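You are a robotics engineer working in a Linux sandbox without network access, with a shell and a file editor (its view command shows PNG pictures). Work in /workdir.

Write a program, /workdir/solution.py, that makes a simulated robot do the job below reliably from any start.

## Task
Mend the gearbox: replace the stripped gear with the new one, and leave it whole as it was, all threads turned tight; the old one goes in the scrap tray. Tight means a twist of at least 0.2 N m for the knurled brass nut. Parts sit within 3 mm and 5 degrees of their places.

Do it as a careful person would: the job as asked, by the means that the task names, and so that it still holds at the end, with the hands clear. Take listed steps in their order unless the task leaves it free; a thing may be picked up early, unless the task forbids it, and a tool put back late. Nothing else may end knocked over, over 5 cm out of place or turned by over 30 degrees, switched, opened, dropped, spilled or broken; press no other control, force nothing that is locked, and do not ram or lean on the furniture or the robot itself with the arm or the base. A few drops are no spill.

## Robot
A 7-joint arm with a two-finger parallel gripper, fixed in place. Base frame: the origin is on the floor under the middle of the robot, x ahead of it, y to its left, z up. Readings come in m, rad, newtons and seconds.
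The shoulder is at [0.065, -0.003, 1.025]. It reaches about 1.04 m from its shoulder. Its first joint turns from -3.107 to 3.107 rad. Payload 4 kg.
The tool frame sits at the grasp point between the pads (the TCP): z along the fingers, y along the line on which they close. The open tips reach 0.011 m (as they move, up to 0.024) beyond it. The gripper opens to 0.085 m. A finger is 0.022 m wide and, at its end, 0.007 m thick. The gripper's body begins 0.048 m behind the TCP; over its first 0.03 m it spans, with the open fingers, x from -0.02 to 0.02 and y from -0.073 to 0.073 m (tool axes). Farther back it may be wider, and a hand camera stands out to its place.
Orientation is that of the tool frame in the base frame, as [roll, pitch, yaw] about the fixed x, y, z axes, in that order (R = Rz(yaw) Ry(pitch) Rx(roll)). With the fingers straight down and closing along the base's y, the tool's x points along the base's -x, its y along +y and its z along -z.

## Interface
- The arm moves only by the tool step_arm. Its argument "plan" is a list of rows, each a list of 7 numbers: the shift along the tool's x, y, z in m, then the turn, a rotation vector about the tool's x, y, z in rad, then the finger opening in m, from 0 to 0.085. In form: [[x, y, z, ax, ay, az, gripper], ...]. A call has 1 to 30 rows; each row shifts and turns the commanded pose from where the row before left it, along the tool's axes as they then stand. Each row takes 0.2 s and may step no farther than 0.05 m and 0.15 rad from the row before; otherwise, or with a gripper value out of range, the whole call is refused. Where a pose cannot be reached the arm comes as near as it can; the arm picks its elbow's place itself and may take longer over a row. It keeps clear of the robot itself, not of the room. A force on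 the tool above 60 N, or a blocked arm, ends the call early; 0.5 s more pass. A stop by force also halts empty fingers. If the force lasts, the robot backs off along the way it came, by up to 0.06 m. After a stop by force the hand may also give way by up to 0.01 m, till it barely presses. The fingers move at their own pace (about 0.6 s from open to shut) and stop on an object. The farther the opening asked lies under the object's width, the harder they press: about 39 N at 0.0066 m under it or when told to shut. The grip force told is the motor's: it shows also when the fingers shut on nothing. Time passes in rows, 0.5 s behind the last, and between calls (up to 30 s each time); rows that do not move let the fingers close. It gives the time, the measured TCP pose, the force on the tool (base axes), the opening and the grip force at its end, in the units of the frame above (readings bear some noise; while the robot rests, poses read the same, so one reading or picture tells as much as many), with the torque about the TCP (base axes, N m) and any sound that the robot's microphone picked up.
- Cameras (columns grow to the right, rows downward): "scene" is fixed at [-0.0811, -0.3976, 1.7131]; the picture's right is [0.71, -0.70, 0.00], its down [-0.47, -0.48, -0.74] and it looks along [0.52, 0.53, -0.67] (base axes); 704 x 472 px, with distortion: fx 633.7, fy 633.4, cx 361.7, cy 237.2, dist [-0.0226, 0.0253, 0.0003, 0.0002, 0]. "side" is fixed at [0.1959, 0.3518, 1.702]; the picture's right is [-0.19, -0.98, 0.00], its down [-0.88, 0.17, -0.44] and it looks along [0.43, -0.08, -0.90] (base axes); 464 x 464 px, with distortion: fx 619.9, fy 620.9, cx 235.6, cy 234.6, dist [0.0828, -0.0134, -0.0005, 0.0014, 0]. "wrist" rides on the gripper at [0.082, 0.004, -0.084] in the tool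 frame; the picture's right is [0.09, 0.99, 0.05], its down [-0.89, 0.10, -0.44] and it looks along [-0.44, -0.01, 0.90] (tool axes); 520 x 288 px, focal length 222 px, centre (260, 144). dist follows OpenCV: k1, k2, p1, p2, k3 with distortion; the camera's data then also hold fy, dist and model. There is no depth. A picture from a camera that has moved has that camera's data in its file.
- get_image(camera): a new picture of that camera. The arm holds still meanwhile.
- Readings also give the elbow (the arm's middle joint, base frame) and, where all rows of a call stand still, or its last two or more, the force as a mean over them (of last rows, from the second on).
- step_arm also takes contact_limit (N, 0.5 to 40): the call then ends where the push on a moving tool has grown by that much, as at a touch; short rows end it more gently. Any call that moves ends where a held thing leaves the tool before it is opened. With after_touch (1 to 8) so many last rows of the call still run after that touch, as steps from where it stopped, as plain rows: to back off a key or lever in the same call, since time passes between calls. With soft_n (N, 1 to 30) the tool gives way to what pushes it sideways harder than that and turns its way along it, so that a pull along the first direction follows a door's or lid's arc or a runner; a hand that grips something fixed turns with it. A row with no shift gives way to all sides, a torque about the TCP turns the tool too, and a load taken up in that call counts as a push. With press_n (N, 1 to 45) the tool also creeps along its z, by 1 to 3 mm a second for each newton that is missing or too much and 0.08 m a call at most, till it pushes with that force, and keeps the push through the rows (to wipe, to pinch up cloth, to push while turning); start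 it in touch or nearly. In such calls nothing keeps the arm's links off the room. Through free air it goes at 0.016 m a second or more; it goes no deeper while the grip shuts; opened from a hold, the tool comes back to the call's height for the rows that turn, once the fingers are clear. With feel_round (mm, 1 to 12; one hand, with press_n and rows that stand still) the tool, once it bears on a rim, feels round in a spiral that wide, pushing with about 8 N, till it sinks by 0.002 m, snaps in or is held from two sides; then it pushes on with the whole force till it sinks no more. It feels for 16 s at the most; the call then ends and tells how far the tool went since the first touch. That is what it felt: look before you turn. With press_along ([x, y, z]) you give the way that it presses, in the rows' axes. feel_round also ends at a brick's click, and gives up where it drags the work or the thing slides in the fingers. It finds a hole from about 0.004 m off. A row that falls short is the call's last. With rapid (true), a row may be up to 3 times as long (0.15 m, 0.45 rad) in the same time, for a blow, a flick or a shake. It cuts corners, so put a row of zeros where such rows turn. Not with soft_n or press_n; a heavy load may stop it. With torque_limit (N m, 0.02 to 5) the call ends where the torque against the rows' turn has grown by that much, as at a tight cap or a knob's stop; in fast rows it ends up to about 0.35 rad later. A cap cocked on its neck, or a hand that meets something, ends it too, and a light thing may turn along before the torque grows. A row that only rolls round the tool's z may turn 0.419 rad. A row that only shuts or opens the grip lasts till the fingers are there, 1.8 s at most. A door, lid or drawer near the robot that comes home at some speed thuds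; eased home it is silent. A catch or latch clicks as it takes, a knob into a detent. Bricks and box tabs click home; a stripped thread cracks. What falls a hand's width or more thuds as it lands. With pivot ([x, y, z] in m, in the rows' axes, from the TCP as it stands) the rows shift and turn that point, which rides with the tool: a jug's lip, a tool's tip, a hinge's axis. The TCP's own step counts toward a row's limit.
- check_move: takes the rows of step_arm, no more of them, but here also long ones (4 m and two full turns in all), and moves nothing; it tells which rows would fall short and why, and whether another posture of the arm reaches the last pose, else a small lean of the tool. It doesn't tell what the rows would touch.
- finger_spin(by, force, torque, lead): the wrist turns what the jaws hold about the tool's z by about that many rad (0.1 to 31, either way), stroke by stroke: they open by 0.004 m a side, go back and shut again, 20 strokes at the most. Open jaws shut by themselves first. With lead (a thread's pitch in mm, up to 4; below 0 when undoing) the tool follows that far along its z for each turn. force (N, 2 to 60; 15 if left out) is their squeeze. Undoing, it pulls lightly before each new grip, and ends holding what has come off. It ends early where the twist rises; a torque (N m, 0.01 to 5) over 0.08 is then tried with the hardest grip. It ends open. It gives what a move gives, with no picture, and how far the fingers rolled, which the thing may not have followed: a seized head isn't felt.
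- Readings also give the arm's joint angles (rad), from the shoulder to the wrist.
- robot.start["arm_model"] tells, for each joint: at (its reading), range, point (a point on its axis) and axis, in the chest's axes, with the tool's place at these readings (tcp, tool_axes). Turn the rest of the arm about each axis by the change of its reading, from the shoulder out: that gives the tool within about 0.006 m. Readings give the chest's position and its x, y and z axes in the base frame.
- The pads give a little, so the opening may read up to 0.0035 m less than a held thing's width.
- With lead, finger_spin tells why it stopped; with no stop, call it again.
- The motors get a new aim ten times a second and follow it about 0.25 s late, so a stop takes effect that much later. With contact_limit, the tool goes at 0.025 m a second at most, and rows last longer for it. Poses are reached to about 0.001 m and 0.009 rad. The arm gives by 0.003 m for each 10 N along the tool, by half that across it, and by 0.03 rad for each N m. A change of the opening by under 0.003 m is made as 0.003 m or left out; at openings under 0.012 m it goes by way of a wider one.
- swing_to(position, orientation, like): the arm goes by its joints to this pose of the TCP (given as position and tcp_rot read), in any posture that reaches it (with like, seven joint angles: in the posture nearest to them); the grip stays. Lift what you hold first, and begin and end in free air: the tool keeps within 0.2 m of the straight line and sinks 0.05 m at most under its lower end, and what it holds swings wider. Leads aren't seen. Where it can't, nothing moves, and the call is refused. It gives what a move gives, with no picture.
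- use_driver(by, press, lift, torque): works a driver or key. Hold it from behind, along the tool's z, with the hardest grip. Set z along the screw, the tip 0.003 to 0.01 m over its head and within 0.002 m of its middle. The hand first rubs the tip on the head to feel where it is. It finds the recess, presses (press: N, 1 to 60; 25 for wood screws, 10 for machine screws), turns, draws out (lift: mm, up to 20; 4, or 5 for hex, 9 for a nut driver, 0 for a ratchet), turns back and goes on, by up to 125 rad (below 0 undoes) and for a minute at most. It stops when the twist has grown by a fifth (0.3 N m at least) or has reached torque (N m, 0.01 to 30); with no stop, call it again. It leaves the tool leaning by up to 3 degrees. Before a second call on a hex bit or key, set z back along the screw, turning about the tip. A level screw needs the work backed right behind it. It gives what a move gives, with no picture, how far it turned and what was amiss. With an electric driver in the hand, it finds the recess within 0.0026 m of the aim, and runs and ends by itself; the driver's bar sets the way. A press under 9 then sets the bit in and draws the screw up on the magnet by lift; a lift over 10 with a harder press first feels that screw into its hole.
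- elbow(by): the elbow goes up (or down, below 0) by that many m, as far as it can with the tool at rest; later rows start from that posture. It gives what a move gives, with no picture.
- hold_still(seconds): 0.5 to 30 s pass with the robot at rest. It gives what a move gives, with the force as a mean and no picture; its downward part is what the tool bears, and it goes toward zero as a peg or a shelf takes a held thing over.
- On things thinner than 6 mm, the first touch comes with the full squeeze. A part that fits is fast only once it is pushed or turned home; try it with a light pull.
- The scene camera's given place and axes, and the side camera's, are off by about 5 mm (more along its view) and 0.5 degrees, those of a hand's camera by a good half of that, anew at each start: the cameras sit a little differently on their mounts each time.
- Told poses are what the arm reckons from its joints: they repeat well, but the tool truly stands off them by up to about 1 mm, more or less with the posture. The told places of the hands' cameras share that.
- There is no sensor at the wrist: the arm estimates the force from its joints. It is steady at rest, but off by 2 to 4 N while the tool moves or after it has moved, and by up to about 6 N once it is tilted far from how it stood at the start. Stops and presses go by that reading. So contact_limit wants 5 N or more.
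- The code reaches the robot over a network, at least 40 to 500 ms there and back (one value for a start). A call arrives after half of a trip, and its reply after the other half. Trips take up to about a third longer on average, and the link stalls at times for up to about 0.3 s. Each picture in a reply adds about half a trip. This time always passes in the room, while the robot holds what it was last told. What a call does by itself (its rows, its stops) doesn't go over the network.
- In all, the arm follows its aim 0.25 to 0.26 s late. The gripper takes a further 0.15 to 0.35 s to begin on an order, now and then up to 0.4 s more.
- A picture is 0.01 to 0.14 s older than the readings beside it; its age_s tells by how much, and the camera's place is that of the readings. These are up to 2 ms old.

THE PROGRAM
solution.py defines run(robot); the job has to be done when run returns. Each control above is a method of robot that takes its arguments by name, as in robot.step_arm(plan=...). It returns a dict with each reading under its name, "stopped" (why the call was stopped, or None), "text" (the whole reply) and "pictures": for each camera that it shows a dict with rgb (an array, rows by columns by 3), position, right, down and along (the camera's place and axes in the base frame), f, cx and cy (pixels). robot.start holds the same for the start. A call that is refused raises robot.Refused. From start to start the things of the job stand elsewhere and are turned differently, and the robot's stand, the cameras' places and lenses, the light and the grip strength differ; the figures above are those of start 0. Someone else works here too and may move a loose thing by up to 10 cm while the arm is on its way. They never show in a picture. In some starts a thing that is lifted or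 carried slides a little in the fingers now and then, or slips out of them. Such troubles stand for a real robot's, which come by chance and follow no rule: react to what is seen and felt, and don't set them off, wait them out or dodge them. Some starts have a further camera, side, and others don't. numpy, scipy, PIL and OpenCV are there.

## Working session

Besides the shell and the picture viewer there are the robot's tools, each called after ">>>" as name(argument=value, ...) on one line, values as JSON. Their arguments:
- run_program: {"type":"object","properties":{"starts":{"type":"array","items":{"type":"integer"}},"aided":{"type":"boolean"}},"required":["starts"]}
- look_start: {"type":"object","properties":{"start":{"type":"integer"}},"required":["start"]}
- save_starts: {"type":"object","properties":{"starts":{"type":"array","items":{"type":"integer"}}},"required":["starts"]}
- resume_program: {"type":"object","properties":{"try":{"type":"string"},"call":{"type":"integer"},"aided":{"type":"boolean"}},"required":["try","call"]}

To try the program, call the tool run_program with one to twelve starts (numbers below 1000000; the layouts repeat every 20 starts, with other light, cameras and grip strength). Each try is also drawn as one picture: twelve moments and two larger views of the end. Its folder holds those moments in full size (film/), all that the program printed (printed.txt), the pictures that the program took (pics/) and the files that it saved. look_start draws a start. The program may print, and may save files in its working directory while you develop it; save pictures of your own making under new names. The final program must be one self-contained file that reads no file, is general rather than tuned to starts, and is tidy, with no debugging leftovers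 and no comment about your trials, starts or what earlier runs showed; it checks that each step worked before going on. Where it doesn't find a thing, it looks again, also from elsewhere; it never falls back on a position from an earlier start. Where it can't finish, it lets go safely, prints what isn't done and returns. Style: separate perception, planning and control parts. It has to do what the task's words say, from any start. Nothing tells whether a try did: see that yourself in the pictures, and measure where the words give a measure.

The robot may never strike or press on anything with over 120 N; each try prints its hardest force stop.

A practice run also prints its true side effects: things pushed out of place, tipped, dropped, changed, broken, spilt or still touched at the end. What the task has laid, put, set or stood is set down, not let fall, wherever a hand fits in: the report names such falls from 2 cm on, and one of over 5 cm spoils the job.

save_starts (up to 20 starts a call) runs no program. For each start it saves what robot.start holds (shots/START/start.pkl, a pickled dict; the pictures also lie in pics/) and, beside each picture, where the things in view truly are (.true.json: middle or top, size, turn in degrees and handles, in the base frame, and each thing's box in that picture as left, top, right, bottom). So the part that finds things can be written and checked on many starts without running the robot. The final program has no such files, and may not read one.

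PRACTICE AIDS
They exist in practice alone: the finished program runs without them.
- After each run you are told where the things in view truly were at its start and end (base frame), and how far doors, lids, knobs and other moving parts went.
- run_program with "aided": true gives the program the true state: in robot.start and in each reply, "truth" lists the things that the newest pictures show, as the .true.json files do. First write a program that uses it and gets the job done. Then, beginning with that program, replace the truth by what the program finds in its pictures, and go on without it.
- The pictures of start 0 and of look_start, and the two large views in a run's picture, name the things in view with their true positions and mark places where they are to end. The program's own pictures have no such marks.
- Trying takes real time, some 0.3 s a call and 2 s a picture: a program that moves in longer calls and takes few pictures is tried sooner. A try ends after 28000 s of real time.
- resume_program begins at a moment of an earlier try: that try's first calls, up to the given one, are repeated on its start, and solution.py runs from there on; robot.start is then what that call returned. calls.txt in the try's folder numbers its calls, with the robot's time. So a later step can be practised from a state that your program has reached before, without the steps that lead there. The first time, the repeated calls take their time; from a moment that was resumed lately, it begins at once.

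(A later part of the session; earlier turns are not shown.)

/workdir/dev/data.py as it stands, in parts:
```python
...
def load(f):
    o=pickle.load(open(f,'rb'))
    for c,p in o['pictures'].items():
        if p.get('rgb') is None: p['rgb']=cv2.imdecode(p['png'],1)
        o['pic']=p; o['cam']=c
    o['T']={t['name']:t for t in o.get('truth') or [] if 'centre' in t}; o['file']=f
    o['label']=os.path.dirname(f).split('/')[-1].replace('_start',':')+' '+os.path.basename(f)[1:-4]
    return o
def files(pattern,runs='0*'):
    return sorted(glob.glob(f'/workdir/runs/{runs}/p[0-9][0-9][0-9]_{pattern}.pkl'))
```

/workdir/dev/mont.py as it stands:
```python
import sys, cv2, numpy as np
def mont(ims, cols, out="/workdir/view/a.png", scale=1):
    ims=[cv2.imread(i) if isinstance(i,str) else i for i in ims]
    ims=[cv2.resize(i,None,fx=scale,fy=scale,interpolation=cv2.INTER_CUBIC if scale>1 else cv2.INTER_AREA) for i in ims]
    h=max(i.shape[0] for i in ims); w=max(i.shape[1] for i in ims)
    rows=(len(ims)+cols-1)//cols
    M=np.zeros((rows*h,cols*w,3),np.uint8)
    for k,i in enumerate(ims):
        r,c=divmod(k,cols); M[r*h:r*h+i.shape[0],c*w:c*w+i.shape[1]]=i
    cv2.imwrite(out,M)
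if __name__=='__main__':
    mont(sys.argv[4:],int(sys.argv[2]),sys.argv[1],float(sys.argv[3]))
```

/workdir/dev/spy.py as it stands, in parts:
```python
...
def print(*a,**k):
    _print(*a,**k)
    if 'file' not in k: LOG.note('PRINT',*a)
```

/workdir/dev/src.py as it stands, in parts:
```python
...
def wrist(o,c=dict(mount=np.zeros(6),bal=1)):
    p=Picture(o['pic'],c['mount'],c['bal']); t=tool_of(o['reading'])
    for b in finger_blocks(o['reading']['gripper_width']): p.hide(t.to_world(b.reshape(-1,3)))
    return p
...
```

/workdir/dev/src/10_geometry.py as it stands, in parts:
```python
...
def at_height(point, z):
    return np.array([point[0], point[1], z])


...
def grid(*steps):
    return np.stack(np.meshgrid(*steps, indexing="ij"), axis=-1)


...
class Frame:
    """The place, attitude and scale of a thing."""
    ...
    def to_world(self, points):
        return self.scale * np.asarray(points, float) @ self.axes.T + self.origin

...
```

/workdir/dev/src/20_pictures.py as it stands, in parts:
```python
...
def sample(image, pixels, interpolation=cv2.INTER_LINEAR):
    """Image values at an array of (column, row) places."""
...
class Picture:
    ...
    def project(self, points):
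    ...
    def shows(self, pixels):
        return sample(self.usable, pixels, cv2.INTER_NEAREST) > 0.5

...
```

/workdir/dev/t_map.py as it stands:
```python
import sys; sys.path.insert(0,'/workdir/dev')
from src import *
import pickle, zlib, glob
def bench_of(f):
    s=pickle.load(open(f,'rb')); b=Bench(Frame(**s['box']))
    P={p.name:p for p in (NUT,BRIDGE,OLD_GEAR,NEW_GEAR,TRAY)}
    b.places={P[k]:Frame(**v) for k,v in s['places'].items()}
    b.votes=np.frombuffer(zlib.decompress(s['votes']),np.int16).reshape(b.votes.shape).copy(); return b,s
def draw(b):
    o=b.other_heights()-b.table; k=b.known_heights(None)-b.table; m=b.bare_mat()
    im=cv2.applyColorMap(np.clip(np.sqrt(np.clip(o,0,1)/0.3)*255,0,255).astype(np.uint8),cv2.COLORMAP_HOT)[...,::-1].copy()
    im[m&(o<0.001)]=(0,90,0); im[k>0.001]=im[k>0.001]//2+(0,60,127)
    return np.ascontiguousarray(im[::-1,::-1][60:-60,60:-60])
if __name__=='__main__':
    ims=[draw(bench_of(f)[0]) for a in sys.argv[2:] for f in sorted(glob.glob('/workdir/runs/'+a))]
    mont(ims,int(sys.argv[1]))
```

>>> run_program(starts=[0,1,2,3,4,5,6,7,8,9,27,29], aided=true)

```text
start 0: the program ran to its end; ended at 702 s after 274 calls; force stops 0; side effects: none; picture: runs/015_start0/film.png
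truly, at the start (base frame, m): output gear middle [0.556, 0.26, 0.78], turned -88.0 degrees; new gear middle [0.478, 0.107, 0.748], turned 82.0 degrees; bearing bridge middle [0.554, 0.311, 0.796], turned -88.0 degrees; knurled brass nut middle [0.554, 0.303, 0.81], turned 148.0 degrees; stripped gear middle [0.554, 0.303, 0.78], turned -88.0 degrees; scrap tray top [0.445, 0.222, 0.742], turned 143.0 degrees; scrap tray middle [0.445, 0.222, 0.749], turned 143.0 degrees
truly, at the end (base frame, m): output gear middle [0.556, 0.26, 0.78], turned -88.0 degrees; new gear middle [0.554, 0.303, 0.78], turned -165.0 degrees; bearing bridge middle [0.554, 0.31, 0.796], turned -88.0 degrees; knurled brass nut middle [0.554, 0.303, 0.808], turned -98.0 degrees; stripped gear middle [0.445, 0.221, 0.752], turned -88.0 degrees; scrap tray top [0.445, 0.222, 0.742], turned 143.0 degrees; scrap tray middle [0.445, 0.222, 0.749], turned 143.0 degrees; red lamp middle [0.545, -0.027, 0.751], turned -45.0 degrees; knurled nut middle [0.509, -0.088, 0.746], turned -36.0 degrees
Trying again: the bearing bridge has slid in the fingers.
Done: the gearbox is mended and the stripped gear lies in the tray.
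real 472 cpu 15

start 1: the program ran to its end; ended at 843 s after 272 calls; force stops 0; side effects: none; picture: runs/015_start1/film.png
truly, at the start (base frame, m): output gear middle [0.633, 0.218, 0.777], turned -93.0 degrees; new gear middle [0.628, 0.127, 0.744], turned -61.0 degrees; bearing bridge middle [0.636, 0.27, 0.793], turned -93.0 degrees; knurled brass nut middle [0.635, 0.263, 0.806], turned -93.0 degrees; stripped gear middle [0.635, 0.263, 0.777], turned -93.0 degrees; scrap tray top [0.616, -0.01, 0.738], turned -98.0 degrees
truly, at the end (base frame, m): output gear middle [0.633, 0.218, 0.777], turned -93.0 degrees; new gear middle [0.636, 0.263, 0.777], turned -93.0 degrees; bearing bridge middle [0.636, 0.271, 0.793], turned -93.0 degrees; knurled brass nut middle [0.635, 0.263, 0.806], turned -36.0 degrees; stripped gear middle [0.616, -0.009, 0.748], turned -34.0 degrees; scrap tray top [0.616, -0.01, 0.738], turned -98.0 degrees; scrap tray middle [0.616, -0.01, 0.745], turned -98.0 degrees; square pillar middle [0.708, -0.097, 0.801], turned -116.0 degrees; knurled nut middle [0.5, -0.104, 0.741], turned -63.0 degrees; red lamp middle [0.589, -0.148, 0.746], turned -103.0 degrees; pillar stand middle [0.708, -0.097, 0.744], turned -116.0 degrees; gate foot middle [0.618, -0.303, 0.753], turned -116.0 degrees
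Trying again: the bearing bridge is not between the pads.
Done: the gearbox is mended and the stripped gear lies in the tray.
real 555 cpu 27

start 2: the program ran to its end; ended at 836 s after 231 calls; force stops 0; side effects: none; picture: runs/015_start2/film.png
truly, at the start (base frame, m): output gear middle [0.525, 0.186, 0.787], turned -85.0 degrees; new gear middle [0.47, 0.064, 0.754], turned 40.0 degrees; bearing bridge middle [0.52, 0.237, 0.803], turned -85.0 degrees; knurled brass nut middle [0.521, 0.229, 0.815], turned -85.0 degrees; stripped gear middle [0.521, 0.229, 0.787], turned -85.0 degrees; scrap tray top [0.645, 0.102, 0.748], turned -113.0 degrees; scrap tray middle [0.645, 0.102, 0.755], turned -113.0 degrees
truly, at the end (base frame, m): output gear middle [0.524, 0.186, 0.787], turned -85.0 degrees; new gear middle [0.521, 0.23, 0.787], turned 35.0 degrees; bearing bridge middle [0.521, 0.237, 0.803], turned -85.0 degrees; knurled brass nut middle [0.521, 0.229, 0.815], turned -54.0 degrees; stripped gear middle [0.645, 0.103, 0.758], turned -78.0 degrees; scrap tray top [0.645, 0.102, 0.748], turned -113.0 degrees; scrap tray middle [0.645, 0.102, 0.755], turned -113.0 degrees; red lamp middle [0.535, -0.092, 0.756], turned -134.0 degrees; square pillar middle [0.617, -0.169, 0.811], turned -84.0 degrees; leaflet middle [0.863, 0.154, 0.876], turned -80.0 degrees; pillar stand middle [0.617, -0.169, 0.754], turned -84.0 degrees; knurled nut middle [0.479, -0.195, 0.751], turned -32.0 degrees
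Done: the gearbox is mended and the stripped gear lies in the tray.
real 513 cpu 14

start 3: the program ran to its end; ended at 689 s after 228 calls; force stops 0; side effects: none; picture: runs/015_start3/film.png
truly, at the start (base frame, m): output gear middle [0.622, 0.335, 0.782], turned -85.0 degrees; new gear middle [0.664, 0.195, 0.751], turned 97.0 degrees; bearing bridge middle [0.618, 0.385, 0.798], turned -85.0 degrees; knurled brass nut middle [0.618, 0.378, 0.811], turned 26.0 degrees; stripped gear middle [0.618, 0.378, 0.782], turned -85.0 degrees; scrap tray top [0.534, 0.348, 0.744], turned -84.0 degrees; scrap tray middle [0.534, 0.348, 0.751], turned -84.0 degrees
truly, at the end (base frame, m): output gear middle [0.622, 0.335, 0.782], turned -85.0 degrees; new gear middle [0.619, 0.378, 0.782], turned 97.0 degrees; bearing bridge middle [0.618, 0.385, 0.798], turned -85.0 degrees; knurled brass nut middle [0.618, 0.378, 0.81], turned -92.0 degrees; stripped gear middle [0.534, 0.347, 0.754], turned -85.0 degrees; scrap tray top [0.534, 0.348, 0.744], turned -84.0 degrees; scrap tray middle [0.534, 0.348, 0.751], turned -84.0 degrees
Done: the gearbox is mended and the stripped gear lies in the tray.
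real 466 cpu 15

start 4: the program ran to its end; ended at 724 s after 234 calls; force stops 0; side effects: none; picture: runs/015_start4/film.png
truly, at the start (base frame, m): output gear middle [0.648, 0.286, 0.776], turned -87.0 degrees; new gear middle [0.565, 0.056, 0.746], turned 67.0 degrees; bearing bridge middle [0.646, 0.334, 0.791], turned -87.0 degrees; knurled brass nut middle [0.646, 0.327, 0.803], turned 18.0 degrees; stripped gear middle [0.646, 0.327, 0.776], turned -87.0 degrees; scrap tray top [0.66, 0.162, 0.74], turned 168.0 degrees; knurled nut middle [0.51, -0.068, 0.743], turned -120.0 degrees; red lamp middle [0.632, -0.096, 0.749], turned -80.0 degrees; square pillar middle [0.729, -0.082, 0.803], turned -124.0 degrees; crossbar middle [0.534, -0.307, 0.746], turned -93.0 degrees; pillar stand middle [0.729, -0.082, 0.746], turned -124.0 degrees; scrap tray middle [0.66, 0.162, 0.747], turned 168.0 degrees; gate foot middle [0.702, -0.257, 0.754], turned -107.0 degrees
truly, at the end (base frame, m): output gear middle [0.648, 0.286, 0.776], turned -87.0 degrees; new gear middle [0.646, 0.327, 0.776], turned 61.0 degrees; bearing bridge middle [0.645, 0.334, 0.791], turned -87.0 degrees; knurled brass nut middle [0.646, 0.327, 0.803], turned -129.0 degrees; stripped gear middle [0.659, 0.161, 0.75], turned -87.0 degrees; scrap tray top [0.66, 0.162, 0.74], turned 168.0 degrees; scrap tray middle [0.66, 0.162, 0.747], turned 168.0 degrees; square pillar middle [0.729, -0.082, 0.803], turned -124.0 degrees; knurled nut middle [0.51, -0.068, 0.743], turned -120.0 degrees; red lamp middle [0.632, -0.096, 0.749], turned -80.0 degrees; pillar stand middle [0.729, -0.082, 0.746], turned -124.0 degrees; leaflet middle [0.879, 0.371, 0.874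], turned -86.0 degrees
Done: the gearbox is mended and the stripped gear lies in the tray.
real 464 cpu 13

start 5: the program ran to its end; ended at 792 s after 286 calls; force stops 0; side effects: none; picture: runs/015_start5/film.png
truly, at the start (base frame, m): output gear middle [0.685, 0.081, 0.777], turned -93.0 degrees; new gear middle [0.568, 0.038, 0.746], turned 123.0 degrees; bearing bridge middle [0.688, 0.129, 0.792], turned -93.0 degrees; knurled brass nut middle [0.688, 0.122, 0.804], turned -93.0 degrees; stripped gear middle [0.688, 0.122, 0.777], turned -93.0 degrees; scrap tray top [0.749, -0.04, 0.74], turned 39.0 degrees; knurled nut middle [0.517, -0.229, 0.743], turned -108.0 degrees; red lamp middle [0.58, -0.24, 0.747], turned -110.0 degrees; scrap tray middle [0.749, -0.04, 0.747], turned 39.0 degrees; square pillar middle [0.768, -0.249, 0.803], turned -37.0 degrees; pillar stand middle [0.768, -0.249, 0.746], turned -37.0 degrees; crossbar middle [0.529, -0.422, 0.746], turned -79.0 degrees
truly, at the end (base frame, m): output gear middle [0.686, 0.081, 0.777], turned -96.0 degrees; new gear middle [0.688, 0.122, 0.777], turned 119.0 degrees; bearing bridge middle [0.688, 0.129, 0.792], turned -93.0 degrees; knurled brass nut middle [0.688, 0.122, 0.804], turned -91.0 degrees; stripped gear middle [0.749, -0.041, 0.75], turned -102.0 degrees; scrap tray top [0.749, -0.04, 0.74], turned 39.0 degrees; scrap tray middle [0.749, -0.04, 0.747], turned 39.0 degrees; square pillar middle [0.768, -0.249, 0.803], turned -37.0 degrees; red lamp middle [0.58, -0.24, 0.747], turned -110.0 degrees; pillar stand middle [0.768, -0.249, 0.746], turned -37.0 degrees; knurled nut middle [0.517, -0.229, 0.743], turned -108.0 degrees; leaflet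 middle [0.977, 0.092, 0.862], turned -89.0 degrees
Trying again: the bearing bridge is not between the pads.
Trying again: the bearing bridge doesn't go down over the stud.
Done: the gearbox is mended and the stripped gear lies in the tray.
real 537 cpu 23

start 6: the program ran to its end; ended at 496 s after 164 calls; force stops 0; side effects: none; picture: runs/015_start6/film.png
truly, at the start (base frame, m): output gear middle [0.675, 0.163, 0.778], turned -90.0 degrees; new gear middle [0.793, 0.134, 0.746], turned 161.0 degrees; bearing bridge middle [0.675, 0.213, 0.794], turned -90.0 degrees; knurled brass nut middle [0.675, 0.205, 0.806], turned -178.0 degrees; stripped gear middle [0.675, 0.205, 0.778], turned -90.0 degrees; scrap tray top [0.704, 0.0, 0.74], turned -59.0 degrees; knurled nut middle [0.571, -0.135, 0.743], turned -75.0 degrees; red lamp middle [0.639, -0.12, 0.749], turned -40.0 degrees; scrap tray middle [0.704, 0.0, 0.746], turned -59.0 degrees
truly, at the end (base frame, m): output gear middle [0.675, 0.163, 0.778], turned -90.0 degrees; new gear middle [0.575, 0.365, 0.746], turned 71.0 degrees; bearing bridge middle [0.575, 0.225, 0.741], turned -90.0 degrees; knurled brass nut middle [0.574, 0.066, 0.743], turned 7.0 degrees; stripped gear middle [0.706, 0.001, 0.75], turned -90.0 degrees; scrap tray top [0.704, 0.0, 0.74], turned -59.0 degrees
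Trying again: the new gear has to be gripped anew, squarely.
Stopped, as a move was cut short: the hand is held back. Not done: fit the new gear; put the bridge back; screw the nut tight; see that the stripped gear is still in the tray.
real 287 cpu 10

start 7: the program ran to its end; ended at 801 s after 262 calls; force stops 0; side effects: none; picture: runs/015_start7/film.png
truly, at the start (base frame, m): output gear middle [0.545, 0.275, 0.787], turned -86.0 degrees; new gear middle [0.464, 0.086, 0.756], turned 159.0 degrees; bearing bridge middle [0.542, 0.325, 0.803], turned -86.0 degrees; knurled brass nut middle [0.542, 0.317, 0.815], turned -86.0 degrees; stripped gear middle [0.542, 0.317, 0.787], turned -86.0 degrees; scrap tray top [0.58, 0.096, 0.75], turned -46.0 degrees
truly, at the end (base frame, m): output gear middle [0.546, 0.275, 0.787], turned -100.0 degrees; new gear middle [0.542, 0.317, 0.787], turned 168.0 degrees; bearing bridge middle [0.542, 0.324, 0.803], turned -86.0 degrees; knurled brass nut middle [0.542, 0.317, 0.815], turned 154.0 degrees; stripped gear middle [0.581, 0.097, 0.76], turned -86.0 degrees; scrap tray top [0.58, 0.096, 0.75], turned -46.0 degrees; square pillar middle [0.645, -0.026, 0.813], turned -71.0 degrees; scrap tray middle [0.58, 0.096, 0.756], turned -46.0 degrees; red lamp middle [0.531, -0.038, 0.758], turned -78.0 degrees; pillar stand middle [0.645, -0.026, 0.756], turned -71.0 degrees; knurled nut middle [0.43, -0.074, 0.753], turned -124.0 degrees
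Trying again: the brass nut is not between the pads.
Trying again: the bearing bridge is not between the pads.
Done: the gearbox is mended and the stripped gear lies in the tray.
real 531 cpu 33

start 8: the program ran to its end; ended at 686 s after 228 calls; force stops 0; side effects: none; picture: runs/015_start8/film.png
truly, at the start (base frame, m): output gear middle [0.673, 0.167, 0.788], turned -92.0 degrees; new gear middle [0.602, -0.045, 0.757], turned 176.0 degrees; bearing bridge middle [0.675, 0.217, 0.803], turned -92.0 degrees; knurled brass nut middle [0.674, 0.209, 0.815], turned -92.0 degrees; stripped gear middle [0.674, 0.209, 0.788], turned -92.0 degrees; scrap tray top [0.7, 0.008, 0.751], turned -93.0 degrees
truly, at the end (base frame, m): output gear middle [0.673, 0.167, 0.788], turned -92.0 degrees; new gear middle [0.674, 0.21, 0.788], turned 161.0 degrees; bearing bridge middle [0.675, 0.217, 0.803], turned -92.0 degrees; knurled brass nut middle [0.674, 0.209, 0.815], turned -97.0 degrees; stripped gear middle [0.699, 0.009, 0.761], turned -100.0 degrees; scrap tray top [0.7, 0.008, 0.751], turned -93.0 degrees; scrap tray middle [0.7, 0.008, 0.758], turned -93.0 degrees; square pillar middle [0.766, -0.129, 0.814], turned -137.0 degrees; red lamp middle [0.623, -0.135, 0.759], turned -46.0 degrees; knurled nut middle [0.53, -0.131, 0.754], turned -85.0 degrees; pillar stand middle [0.766, -0.129, 0.757], turned -137.0 degrees
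Done: the gearbox is mended and the stripped gear lies in the tray.
real 420 cpu 16

start 9: the program ran to its end; ended at 834 s after 350 calls; force stops 0; side effects: none; picture: runs/015_start9/film.png
truly, at the start (base frame, m): output gear middle [0.581, 0.136, 0.784], turned -95.0 degrees; new gear middle [0.516, 0.103, 0.752], turned 109.0 degrees; bearing bridge middle [0.586, 0.186, 0.8], turned -95.0 degrees; knurled brass nut middle [0.585, 0.179, 0.813], turned -94.0 degrees; stripped gear middle [0.585, 0.179, 0.784], turned -95.0 degrees; scrap tray top [0.712, -0.067, 0.746], turned -106.0 degrees; red lamp middle [0.514, -0.158, 0.753], turned -141.0 degrees; square pillar middle [0.644, -0.158, 0.809], turned -120.0 degrees; scrap tray middle [0.712, -0.067, 0.753], turned -106.0 degrees; pillar stand middle [0.644, -0.158, 0.752], turned -120.0 degrees; knurled nut middle [0.466, -0.233, 0.749], turned -70.0 degrees
truly, at the end (base frame, m): output gear middle [0.581, 0.136, 0.784], turned -96.0 degrees; new gear middle [0.585, 0.179, 0.784], turned 162.0 degrees; bearing bridge middle [0.586, 0.186, 0.8], turned -95.0 degrees; knurled brass nut middle [0.585, 0.179, 0.812], turned -47.0 degrees; stripped gear middle [0.713, -0.069, 0.756], turned -51.0 degrees; scrap tray top [0.712, -0.067, 0.746], turned -106.0 degrees; square pillar middle [0.644, -0.158, 0.809], turned -120.0 degrees; scrap tray middle [0.712, -0.067, 0.753], turned -106.0 degrees; pillar stand middle [0.644, -0.158, 0.752], turned -120.0 degrees; red lamp middle [0.514, -0.158, 0.753], turned -141.0 degrees; knurled nut middle [0.466, -0.233, 0.749], turned -70.0 degrees; leaflet middle [0.925, 0.045, 0.876], turned -98.0 degrees; lap clock middle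 [0.696, -0.36, 0.765], turned -93.0 degrees; clock stand middle [0.696, -0.36, 0.749], turned -93.0 degrees; gate foot middle [0.547, -0.384, 0.76], turned -87.0 degrees
Trying again: the brass nut is not between the pads.
Trying again: the brass nut has to be gripped anew, squarely.
Trying again: the brass nut has to be gripped anew, squarely.
Trying again: the brass nut has to be gripped anew, squarely.
Trying again: the brass nut has slid in the fingers.
Done: the gearbox is mended and the stripped gear lies in the tray.
real 526 cpu 28

start 27: the program ran to its end; ended at 866 s after 281 calls; force stops 0; side effects: none; picture: runs/015_start27/film.png
truly, at the start (base frame, m): output gear middle [0.545, 0.275, 0.787], turned -86.0 degrees; new gear middle [0.464, 0.086, 0.756], turned 159.0 degrees; bearing bridge middle [0.542, 0.325, 0.803], turned -86.0 degrees; knurled brass nut middle [0.542, 0.317, 0.815], turned -86.0 degrees; stripped gear middle [0.542, 0.317, 0.787], turned -86.0 degrees; scrap tray top [0.58, 0.096, 0.75], turned -46.0 degrees; scrap tray middle [0.58, 0.096, 0.756], turned -46.0 degrees
truly, at the end (base frame, m): output gear middle [0.545, 0.275, 0.787], turned -86.0 degrees; new gear middle [0.542, 0.317, 0.787], turned 169.0 degrees; bearing bridge middle [0.542, 0.325, 0.803], turned -86.0 degrees; knurled brass nut middle [0.542, 0.317, 0.815], turned 157.0 degrees; stripped gear middle [0.58, 0.097, 0.76], turned -86.0 degrees; scrap tray top [0.58, 0.096, 0.75], turned -46.0 degrees; square pillar middle [0.645, -0.026, 0.813], turned -71.0 degrees; red lamp middle [0.531, -0.038, 0.758], turned -78.0 degrees; scrap tray middle [0.58, 0.096, 0.756], turned -46.0 degrees; knurled nut middle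 [0.43, -0.074, 0.753], turned -124.0 degrees; pillar stand middle [0.645, -0.026, 0.756], turned -71.0 degrees
Trying again: the bearing bridge is not between the pads.
Trying again: the bearing bridge has slid in the fingers.
Done: the gearbox is mended and the stripped gear lies in the tray.
real 568 cpu 27

start 29: the program ran to its end; ended at 740 s after 247 calls; force stops 0; side effects: none; picture: runs/015_start29/film.png
truly, at the start (base frame, m): output gear middle [0.581, 0.136, 0.784], turned -95.0 degrees; new gear middle [0.516, 0.103, 0.752], turned 109.0 degrees; bearing bridge middle [0.586, 0.186, 0.8], turned -95.0 degrees; knurled brass nut middle [0.585, 0.179, 0.813], turned -94.0 degrees; stripped gear middle [0.585, 0.179, 0.784], turned -95.0 degrees; scrap tray top [0.712, -0.067, 0.746], turned -106.0 degrees; red lamp middle [0.514, -0.158, 0.753], turned -141.0 degrees
truly, at the end (base frame, m): output gear middle [0.581, 0.135, 0.784], turned -97.0 degrees; new gear middle [0.585, 0.178, 0.784], turned 148.0 degrees; bearing bridge middle [0.586, 0.186, 0.8], turned -95.0 degrees; knurled brass nut middle [0.585, 0.179, 0.812], turned -176.0 degrees; stripped gear middle [0.713, -0.069, 0.756], turned -30.0 degrees; scrap tray top [0.712, -0.067, 0.746], turned -106.0 degrees; square pillar middle [0.644, -0.158, 0.809], turned -120.0 degrees; scrap tray middle [0.712, -0.067, 0.753], turned -106.0 degrees; pillar stand middle [0.644, -0.158, 0.752], turned -120.0 degrees; red lamp middle [0.514, -0.158, 0.753], turned -141.0 degrees; leaflet middle [0.925, 0.045, 0.876], turned -98.0 degrees; knurled nut middle [0.466, -0.233, 0.749], turned -70.0 degrees; lap clock middle [0.696, -0.36, 0.765], turned -93.0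 degrees; clock stand middle [0.696, -0.36, 0.749], turned -93.0 degrees
Done: the gearbox is mended and the stripped gear lies in the tray.
real 464 cpu 18
```

```bash
cd /workdir
cat > dev/lg.sh <<'E'
#!/bin/sh
# lg.sh run pattern before after
grep -B$3 -A$4 -- "$2" /workdir/runs/$1/log.txt | grep -v "swing<cross  .*[0-9]  $\|set_fingers<travel" | sed "s/{'contact_limit': \([0-9]*\)}/c\1/; s/{'tumbled': \(.\)[a-z]*}/\1/; s/ M -\?[0-9.]* w/ w/; s/stopped in row [0-9]*: //; s/, /,/g" | cut -c1-${5:-190}
E
chmod +x dev/lg.sh; dev/lg.sh 015_start6 "PRINT Stopped" 50 4
```

```text
123 412.1  cross<travel  [0.7425,-0.0395,0.8251] [-3.138,-0.003,1.572] F [-2.0,0.1,-0.5] w 0.085 0.0  
125 PIC 22 look_at wrist 
126 415.6  cross<travel  [0.6442,-0.0002,0.8248] [3.14,0.0,1.572] F [-0.3,-0.2,-1.2] w 0.085 0.1  
128 PIC 23 look_at wrist 
  # best_match stripped gear F (0.7344,'[706.2 0.6 741.4 y-0 t0]') 0.1s
  # === BRING new gear fit
129 419.7  cross<travel  [0.7696,0.0859,0.8217] [-3.138,0.0,1.573] F [-1.1,-0.4,-0.4] w 0.085 0.0  
131 PIC 24 look_at wrist 
132 423.1  cross<travel  [0.7299,0.1328,0.8222] [3.14,0.002,1.573] F [-0.8,0.7,-1.1] w 0.085 0.0  
134 PIC 25 look_at wrist 
  # best_match new gear F (1.0116,'[793.3 134.3 741.4 y1 t0]') 0.2s
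  # grasp new gear  ('[792.2 134.9 772.6 y150 t170]','G[4.2 0.0 30.9 y149 t170]') 0.1s
135 428.1  rise<travel  [0.7087,0.1283,1.0037] [-3.139,-0.002,1.573] F [-1.4,-0.8,0.9] w 0.085 0.0  
139 438.0  travel<take  [0.793,0.1347,0.7979] [-3.14,0.176,2.625] F [-1.0,0.4,0.5] w 0.0328 0.0  
140 PIC 26 take wrist new[0.793,0.134,0.746]y161t0
  # tracked new gear  [793.7 134.5 741.4 y1 t0] 0.0s
141 441.5  feel_to<take c6 [0.7924,0.1351,0.7725] [-3.14,0.175,2.625] F [-0.7,0.5,-0.3] w 0.0328 0.0  
142 443.1  set_fingers<close_on  [0.7925,0.1352,0.773] [-3.14,0.176,2.625] F [-0.6,0.5,-0.2] w 0.0187 37.2  
143 PIC 27 shift_of_load wrist new[0.793,0.134,0.746]y161t0
  # shift_in_hand new gear  0.0007 0.0s
144 445.3  feel_to<lift_free c25 [0.793,0.1352,0.7813] [-3.14,0.176,2.625] F [-0.5,0.1,-0.9] w 0.0187 37.0  
  # PRINT Trying again: the new gear has to be gripped anew,squarely.
145 446.9  feel_to<lift_free c25 [0.7928,0.135,0.7894] [-3.14,0.176,2.625] F [-0.7,-0.5,-0.7] w 0.0187 37.0  
  # parking  [575.7 366.7 772.6 y60 t170] 0.1s
146 449.3  rise<travel  [0.7691,0.1299,0.96] [-3.14,0.175,2.625] F [-0.5,-1.5,-0.9] w 0.0187 37.2  
150 459.6  travel<park  [0.5744,0.366,0.9596] [3.142,0.173,1.052] F [-1.0,0.7,-0.6] w 0.0187 37.1  
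151 466.5  feel_to<travel c6 [0.5755,0.3662,0.8711] [-3.14,0.173,1.052] F [-1.3,0.2,-0.8] w 0.0187 37.3  
152 473.2  feel_to<travel c6 [0.5752,0.3664,0.7884] [-3.14,0.173,1.052] F [-1.6,-0.5,-2.3] w 0.0187 36.6  
153 476.5  lower_to<park c6 [0.5764,0.3667,0.7725] [3.142,0.173,1.052] F [-1.6,-0.2,-1.3] w 0.0187 36.0  TOUCH
154 478.1  set_fingers<let_go  [0.5764,0.3667,0.7725] [3.142,0.173,1.052] F [-1.6,0.0,-1.6] w 0.0328 0.1  
155 479.8  release<park  [0.5759,0.3663,0.7973] [-3.141,0.171,1.053] F [-1.9,-0.2,-1.8] w 0.0328 0.1  
156 481.4  rise<travel  [0.5756,0.3667,0.8651] [-3.141,0.171,1.053] F [-1.1,-0.1,-2.2] w 0.0328 0.0  
158 485.4  cross<travel  [0.6107,0.3253,0.8652] [-3.138,-0.004,1.576] F [-1.5,-0.6,-0.8] w 0.0846 0.1  
160 488.6  travel<look_at  [0.6116,0.3249,0.8211] [-3.138,-0.002,1.572] F [-0.5,-0.1,1.1] w 0.0846 0.1  
161 PIC 28 look_at wrist 
162 491.8  rise<travel  [0.6116,0.3252,1.0081] [-3.14,-0.002,1.572] F [-1.0,0.9,-1.2] w 0.0846 0.1  
163 494.1  cross<travel  [0.446,0.439,1.0127] [-3.115,-0.033,1.527] F [12.7,-20.0,-5.4] w 0.0846 0.0  
  # PRINT Stopped,as a move was cut short: the hand is held back. Not done: fit the new gear; put the bridge back; screw the nut tight; see that the stripped gear is still in the tray.
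164 495.4  rise<withdraw  [0.4415,0.4376,1.0527] [-3.126,-0.018,1.55] F [1.2,-27.5,-17.3] w 0.0846 0.1  
  # PRINT real 287 cpu 10
```

```bash
cd /workdir && dev/lg.sh 015_start5 "PRINT Trying" 22 22
```

```text
  # === BRING bearing bridge fit
157 424.6  cross<travel  [0.6116,0.0965,0.8207] [3.14,0.002,1.52] F [1.1,0.1,-0.3] w 0.0848 0.0  
159 PIC 31 look_at wrist 
160 426.8  cross<travel  [0.5213,0.1411,0.8212] [3.136,0.003,1.522] F [1.2,0.5,0.7] w 0.0848 0.0  
162 PIC 32 look_at wrist 
  # best_match bearing bridge F (0.9046,'[588.1 161.8 741.0 y-93 t0]') 0.3s
  # grasp bearing bridge  ('[588.1 161.8 761.3 y87 t180]','G[-0.0 0.0 20.3 y180 t180]') 0.0s
164 431.0  cross<travel  [0.5875,0.1617,0.8131] [-3.14,0.003,1.522] F [1.8,-0.6,-0.8] w 0.034 0.1  
166 432.8  travel<take  [0.5884,0.1617,0.7857] [3.14,0.002,1.522] F [0.8,-0.5,0.8] w 0.034 0.0  
167 PIC 33 take wrist bearing[0.588,0.162,0.74]y-93t0
  # tracked bearing bridge  [588.4 161.5 741.0 y-93 t0] 0.0s
168 435.4  feel_to<take c6 [0.5884,0.1616,0.7611] [3.14,0.002,1.522] F [1.4,-0.6,-0.8] w 0.034 0.0  
169 436.6  set_fingers<close_on  [0.5883,0.1616,0.7609] [3.14,0.002,1.522] F [1.3,-0.6,-0.8] w 0.0208 39.3  
170 PIC 34 shift_of_load wrist bearing[0.588,0.162,0.74]y-93t0
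  # shift_in_hand bearing bridge  0.0003 0.0s
171 438.0  feel_to<lift_free c25 [0.5881,0.1615,0.7694] [3.14,0.002,1.522] F [1.6,-0.4,-1.2] w 0.0208 40.0  
  # seating  [688.1 129.2 811.9 y87 t180] 0.0s
172 439.2  rise<travel  [0.5881,0.1612,0.8432] [3.14,0.002,1.52] F [1.5,-1.5,-0.2] w 0.0112 0.1  the held thing left the tool; the commanded pose is now the measured one
  # PRINT Trying again: the bearing bridge is not between the pads.
173 440.4  set_fingers<let_go  [0.5883,0.1611,0.8435] [3.14,0.002,1.522] F [1.3,-1.3,0.3] w 0.034 0.0  
174 441.8  release<free_hand  [0.5884,0.1611,0.8683] [3.138,0.002,1.522] F [0.1,1.1,-0.3] w 0.034 0.1  
176 444.5  cross<travel  [0.6115,0.0968,0.8211] [3.142,0.0,1.522] F [2.3,-0.4,-0.6] w 0.0851 0.1  
178 PIC 35 look_at wrist 
179 446.9  cross<travel  [0.5212,0.1412,0.8215] [3.138,0.002,1.522] F [0.9,-0.1,-0.4] w 0.0851 0.1  
181 PIC 36 look_at wrist 
  # best_match bearing bridge F (0.9151,'[586.4 160.6 741.0 y-81 t0]') 0.4s
  # best_match bearing bridge T (0.9169,'[586.4 160.6 741.1 y-81 t1]') 5.1s
  # grasp bearing bridge  ('[586.4 160.6 761.3 y99 t180]','G[-0.0 0.0 20.3 y180 t180]') 0.0s
183 455.9  cross<travel  [0.5868,0.1604,0.8033] [-3.138,0.003,1.73] F [2.8,0.7,-0.4] w 0.0347 0.0  
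185 457.8  travel<take  [0.5869,0.1602,0.7863] [-3.142,0.003,1.728] F [0.4,-1.7,0.6] w 0.0347 0.1  
186 PIC 37 take wrist bearing[0.586,0.161,0.74]y-81t0
  # tracked bearing bridge  [586.5 160.7 741.0 y-81 t0] 0.0s
187 460.4  feel_to<take c6 [0.5861,0.1608,0.7614] [-3.14,0.003,1.728] F [0.1,-1.1,-0.7] w 0.0347 0.0  
188 461.6  set_fingers<close_on  [0.5861,0.1608,0.7616] [-3.14,0.003,1.728] F [0.2,-1.0,-0.5] w 0.0208 35.0  
189 PIC 38 shift_of_load wrist bearing[0.586,0.161,0.74]y-81t0
  # shift_in_hand bearing bridge  0.0001 0.0s
190 463.1  feel_to<lift_free c25 [0.586,0.1608,0.7689] [-3.14,0.003,1.728] F [1.7,-1.5,-0.1] w 0.0208 35.6  
  # seating  [688.1 129.3 812.2 y87 t180] 0.0s
191 464.4  rise<travel  [0.5866,0.1605,0.844] [-3.14,0.002,1.728] F [1.5,-1.7,0.0] w 0.0208 36.2  
192 465.9  cross<travel  [0.6882,0.1287,0.8456] [3.142,-0.002,1.522] F [0.1,-0.4,0.3] w 0.0208 35.7  
194 PIC 39 shift_of_load wrist bearing[0.688,0.129,0.822]y-93t0
  # shift_in_hand bearing bridge  0.0003 0.0s
195 470.3  feel_to<thread_on c8 [0.6883,0.1295,0.8153] [3.14,0.0,1.524] F [1.2,0.0,2.0] w 0.0205 35.6  TOUCH
196 478.7  feel_round<thread_on {'press_n': 8,'feel_round': 3} [0.6871,0.1291,0.8151] [3.124,-0.007,1.514] F [0.8,0.8,1.0] w 0.0208 35.9 {'the tool went since the first touch': [-0.0014,-0.0
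197 480.1  feel_to<thread_on c8 [0.6871,0.1291,0.8152] [3.124,-0.007,1.514] F [0.2,0.7,1.1] w 0.0208 36.3  TOUCH
198 497.3  feel_round<thread_on {'press_n': 8,'feel_round': 3} [0.6882,0.1289,0.815] [3.131,-0.004,1.516] F [-0.9,3.8,5.4] w 0.0208 35.9 {'the tool went since the first touch': [0.0008,-0.00
199 498.7  feel_to<thread_on c8 [0.6881,0.129,0.815] [3.126,-0.003,1.519] F [-0.2,0.5,-0.9] w 0.0208 35.9  TOUCH
200 506.4  feel_round<thread_on {'press_n': 8,'feel_round': 3} [0.6865,0.1288,0.8151] [3.11,-0.01,1.513] F [0.5,0.8,1.2] w 0.0208 35.3 {'the tool went since the first touch': [-0.0013,-0.000
201 507.7  feel_to<thread_on c8 [0.6868,0.1288,0.8151] [3.11,-0.008,1.513] F [0.6,0.5,1.0] w 0.0208 35.5  TOUCH
202 525.0  feel_round<thread_on {'press_n': 8,'feel_round': 3} [0.6881,0.1291,0.815] [3.126,-0.008,1.515] F [-1.5,-3.6,8.2] w 0.0208 35.7 {'the tool went since the first touch': [0.0009,0.00
203 526.4  feel_to<thread_on c8 [0.6881,0.1295,0.8149] [3.127,-0.009,1.518] F [1.4,-2.3,0.5] w 0.0208 35.9  TOUCH
  # PRINT Trying again: the bearing bridge doesn't go down over the stud.
204 528.8  feel_to<lift_free c25 [0.6876,0.129,0.8416] [3.128,-0.008,1.527] F [2.0,-0.7,-0.5] w 0.0208 35.9  
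  # parking  [567.8 62.0 761.4 y87 t180] 0.1s
205 529.7  rise<travel  [0.6876,0.1291,0.8434] [3.128,-0.008,1.527] F [2.0,0.0,-0.2] w 0.0208 35.8  
206 531.2  cross<travel  [0.5682,0.0604,0.8442] [-3.138,0.003,1.529] F [0.5,-0.6,0.4] w 0.0208 35.4  
208 533.7  travel<park  [0.5678,0.0616,0.7773] [-3.138,0.001,1.519] F [1.1,0.4,-1.2] w 0.0208 35.7  
209 536.3  lower_to<park c6 [0.568,0.0619,0.7633] [-3.14,-0.005,1.52] F [0.9,0.1,1.1] w 0.0208 35.7  TOUCH
210 537.5  set_fingers<let_go  [0.5681,0.0619,0.7633] [-3.14,-0.005,1.52] F [0.9,0.0,0.6] w 0.0347 0.1  
211 539.0  release<park  [0.5678,0.0622,0.7882] [-3.14,-0.005,1.52] F [2.9,-1.4,-1.3] w 0.0347 0.0  
213 541.4  cross<travel  [0.5916,-0.003,0.8231] [-3.14,-0.003,1.52] F [1.1,-0.1,0.7] w 0.0851 0.1  
215 PIC 40 look_at wrist 
216 543.8  cross<travel  [0.5013,0.0415,0.8227] [3.141,-0.002,1.52] F [1.9,0.8,-0.6] w 0.0851 0.0  
218 PIC 41 look_at wrist 
  # best_match bearing bridge F (0.9164,'[568.2 62.1 741.0 y-93 t0]') 0.3s
  # best_match bearing bridge T (0.9305,'[568.3 62.1 740.6 y-93 t1]') 5.1s
  # grasp bearing bridge  ('[568.2 62.1 761.3 y87 t180]','G[0.0 -0.0 20.3 y-180 t180]') 0.0s
220 552.0  cross<travel  [0.5683,0.0621,0.7933] [-3.138,-0.002,1.52] F [1.1,0.2,-1.3] w 0.0343 0.0  
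```

View /workdir/runs/015_start6/film.png

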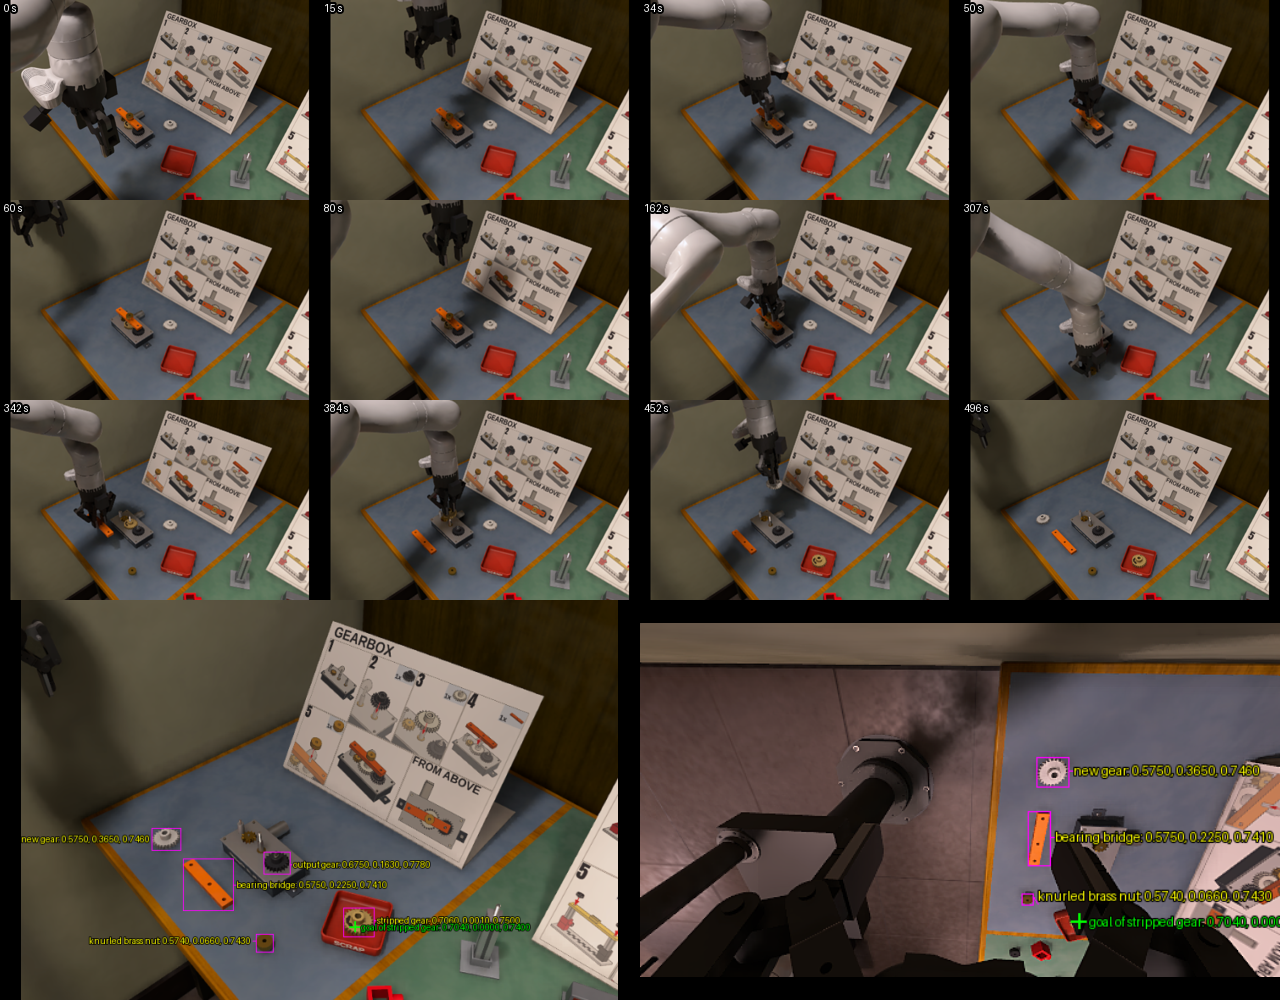

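```bash
cd /workdir && ls runs/015_start6/film shots/6 shots/6/pics; tail -5 runs/015_start6/log.txt | cut -c1-300
```

```text
runs/015_start6/film:
00_0s.png
01_15s.png
02_34s.png
03_50s.png
04_60s.png
05_80s.png
06_162s.png
07_307s.png
08_342s.png
09_384s.png
10_452s.png
11_496s.png

shots/6:
pics
start.pkl

shots/6/pics:
000_scene.json
000_scene.png
000_scene.true.json
000_side.json
000_side.png
000_side.true.json
000_wrist.json
000_wrist.png
000_wrist.true.json
162 491.8  rise<travel  [0.6116, 0.3252, 1.0081] [-3.14, -0.002, 1.572] F [-1.0, 0.9, -1.2] M 0.08 w 0.0846 0.1  
163 494.1  cross<travel  [0.446, 0.439, 1.0127] [-3.115, -0.033, 1.527] F [12.7, -20.0, -5.4] M -1.03 w 0.0846 0.0  
  # PRINT Stopped, as a move was cut short: the hand is held back. Not done: fit the new gear; put the bridge back; screw the nut tight; see that the stripped gear is still in the tray.
164 495.4  rise<withdraw  [0.4415, 0.4376, 1.0527] [-3.126, -0.018, 1.55] F [1.2, -27.5, -17.3] M -0.3 w 0.0846 0.1  
  # PRINT real 287 cpu 10
```

```bash
cd /workdir && python3 - <<'E'
import sys; sys.path.insert(0,'dev')
from mont import mont
import cv2,numpy as np,pickle
ims=[]
for s in range(10):
    im=cv2.imread(f'shots/{s}/pics/000_scene.png'); im=(255*(im/255.)**0.7).astype('uint8')
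    cv2.putText(im,str(s),(5,40),0,1.4,(0,255,255),3); ims.append(im)
    d=pickle.load(open(f'shots/{s}/start.pkl','rb')); print(s,d['position'],d['tcp_rot'],np.round(d['pictures']['scene']['position'],2),list(d['pictures']))
mont(ims,3,scale=0.62)
E
```

```text
0 [0.257, 0.3811, 1.0705] [-3.141, 0.0, -3.141] [-0.08 -0.4   1.71] ['scene', 'wrist', 'side']
1 [0.3435, 0.3052, 1.0537] [3.14, 0.0, -3.141] [ 0.17 -0.26  1.48] ['scene', 'wrist', 'side']
2 [0.4803, 0.2543, 1.0753] [-3.141, 0.002, -3.141] [ 0.3  -0.4   1.51] ['scene', 'wrist', 'side']
3 [0.3896, 0.2769, 1.1172] [-3.141, 0.0, 3.141] [ 0.25 -0.08  1.55] ['scene', 'wrist', 'side']
4 [0.4605, -0.049, 1.047] [3.141, 0.002, -3.14] [ 0.77 -0.4   1.43] ['scene', 'wrist', 'side']
5 [0.5363, -0.0867, 1.0286] [-3.142, 0.0, 3.141] [ 0.44 -0.59  1.35] ['scene', 'wrist', 'side']
6 [0.4601, -0.0027, 1.0475] [3.14, 0.0, -3.141] [ 0.33 -0.34  1.43] ['scene', 'wrist', 'side']
7 [0.2164, 0.4123, 1.0176] [3.141, 0.0, -3.142] [ 0.12 -0.35  1.4 ] ['scene', 'wrist', 'side']
8 [0.2682, 0.3732, 1.0846] [-3.14, -0.002, 3.138] [ 0.26 -0.54  1.37] ['scene', 'wrist', 'side']
9 [0.4491, 0.0986, 1.045] [-3.141, 0.0, -3.14] [ 0.26 -0.54  1.35] ['scene', 'wrist', 'side']
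```

View /workdir/view/a.png

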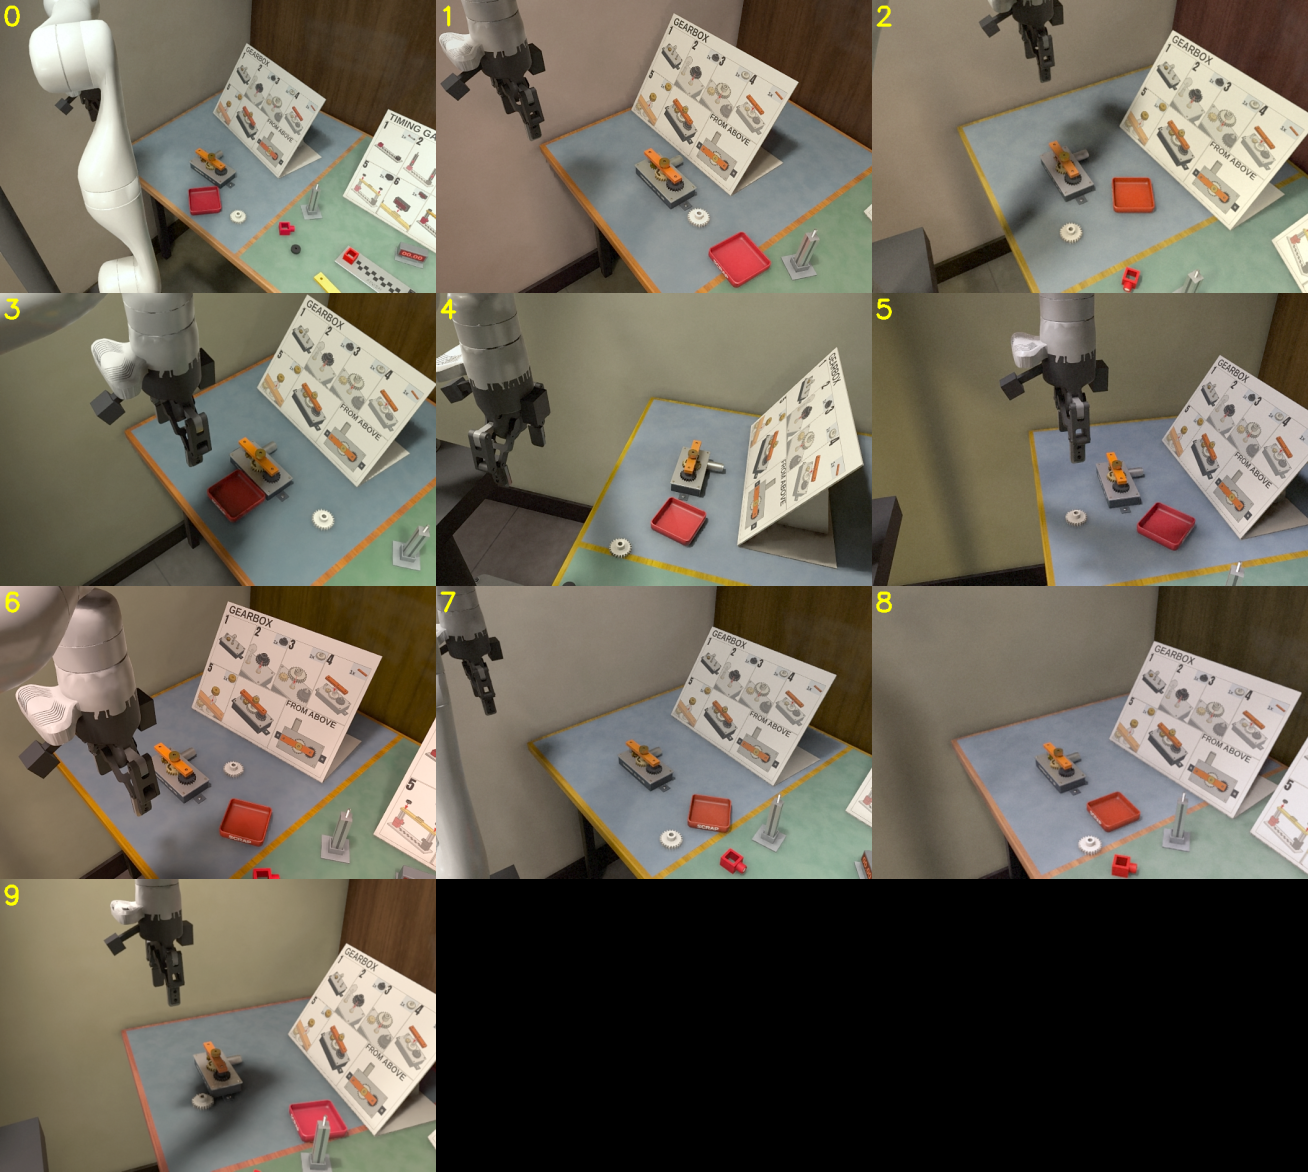

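```bash
cd /workdir && cat > dev/t_wall.py <<'E'
import sys; sys.path.insert(0,'/workdir/dev')
from t_map import *
ims=[]
for s in range(10):
    run=f'015_start{s}'; b,st=bench_of(sorted(glob.glob(f'/workdir/runs/{run}/state*.pkl'))[0])
    xs=np.arange(-0.5,0.5,0.002); ys=np.arange(0.3,-0.3,-0.002)
    G=Frame(at_height(b.gearbox.origin,b.table),b.gearbox.axes)
    P=G.to_world(grid(xs,ys,[0])[:,:,0].transpose(1,0,2))
    acc=[]
    for f in files('survey',run)[:6]+files('sweep*',run):
        p=wrist(load(f),st); px=p.project(P); c=sample(p.rgb,px); c[~p.shows(px)]=np.nan; acc.append(c)
    im=np.nan_to_num(np.nanmedian(acc,axis=0)); im=(255*(im.clip(0,255)/255)**0.7).astype(np.uint8)[...,::-1].copy()
    for k in range(0,500,25): cv2.line(im,(k,145),(k,155 if k%50 else 165),(0,255,255),1)
    cv2.putText(im,f'{s} {b.gearbox.origin[:2].round(3)}',(250,290),0,0.5,(0,255,255),1); ims.append(im)
mont(ims,3)
E
python3 dev/t_wall.py 2>/dev/null; python3 - <<'E'
import re,glob,numpy as np
for f in sorted(glob.glob('/workdir/runs/015*/log.txt')):
    for l in open(f):
        m=re.search(r' F (\[.*?\])',l)
        if m and np.linalg.norm(eval(m.group(1)))>7 and not re.search('start_thread|press_and|feel_round|finger_spin',l): print(f.split('/')[-2],l[:150].strip())
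E
```

```text
015_start5 1 13.0 swing_to swing<sweep_for_gearbox  [0.3899, 0.4, 1.0649] [3.112, -0.058, 2.454] F [9.4, -15.0, -3.5] M -0.15 w 0.0851 0.0
015_start6 163 494.1  cross<travel  [0.446, 0.439, 1.0127] [-3.115, -0.033, 1.527] F [12.7, -20.0, -5.4] M -1.03 w 0.0846 0.0
015_start6 164 495.4  rise<withdraw  [0.4415, 0.4376, 1.0527] [-3.126, -0.018, 1.55] F [1.2, -27.5, -17.3] M -0.3 w 0.0846 0.1
015_start8 207 507.4  feel_to<thread_on {'contact_limit': 8} [0.6743, 0.2091, 0.8381] [3.14, -0.002, 1.534] F [-1.4, 0.8, 7.4] M 0.09 w 0.0243 38.1
```

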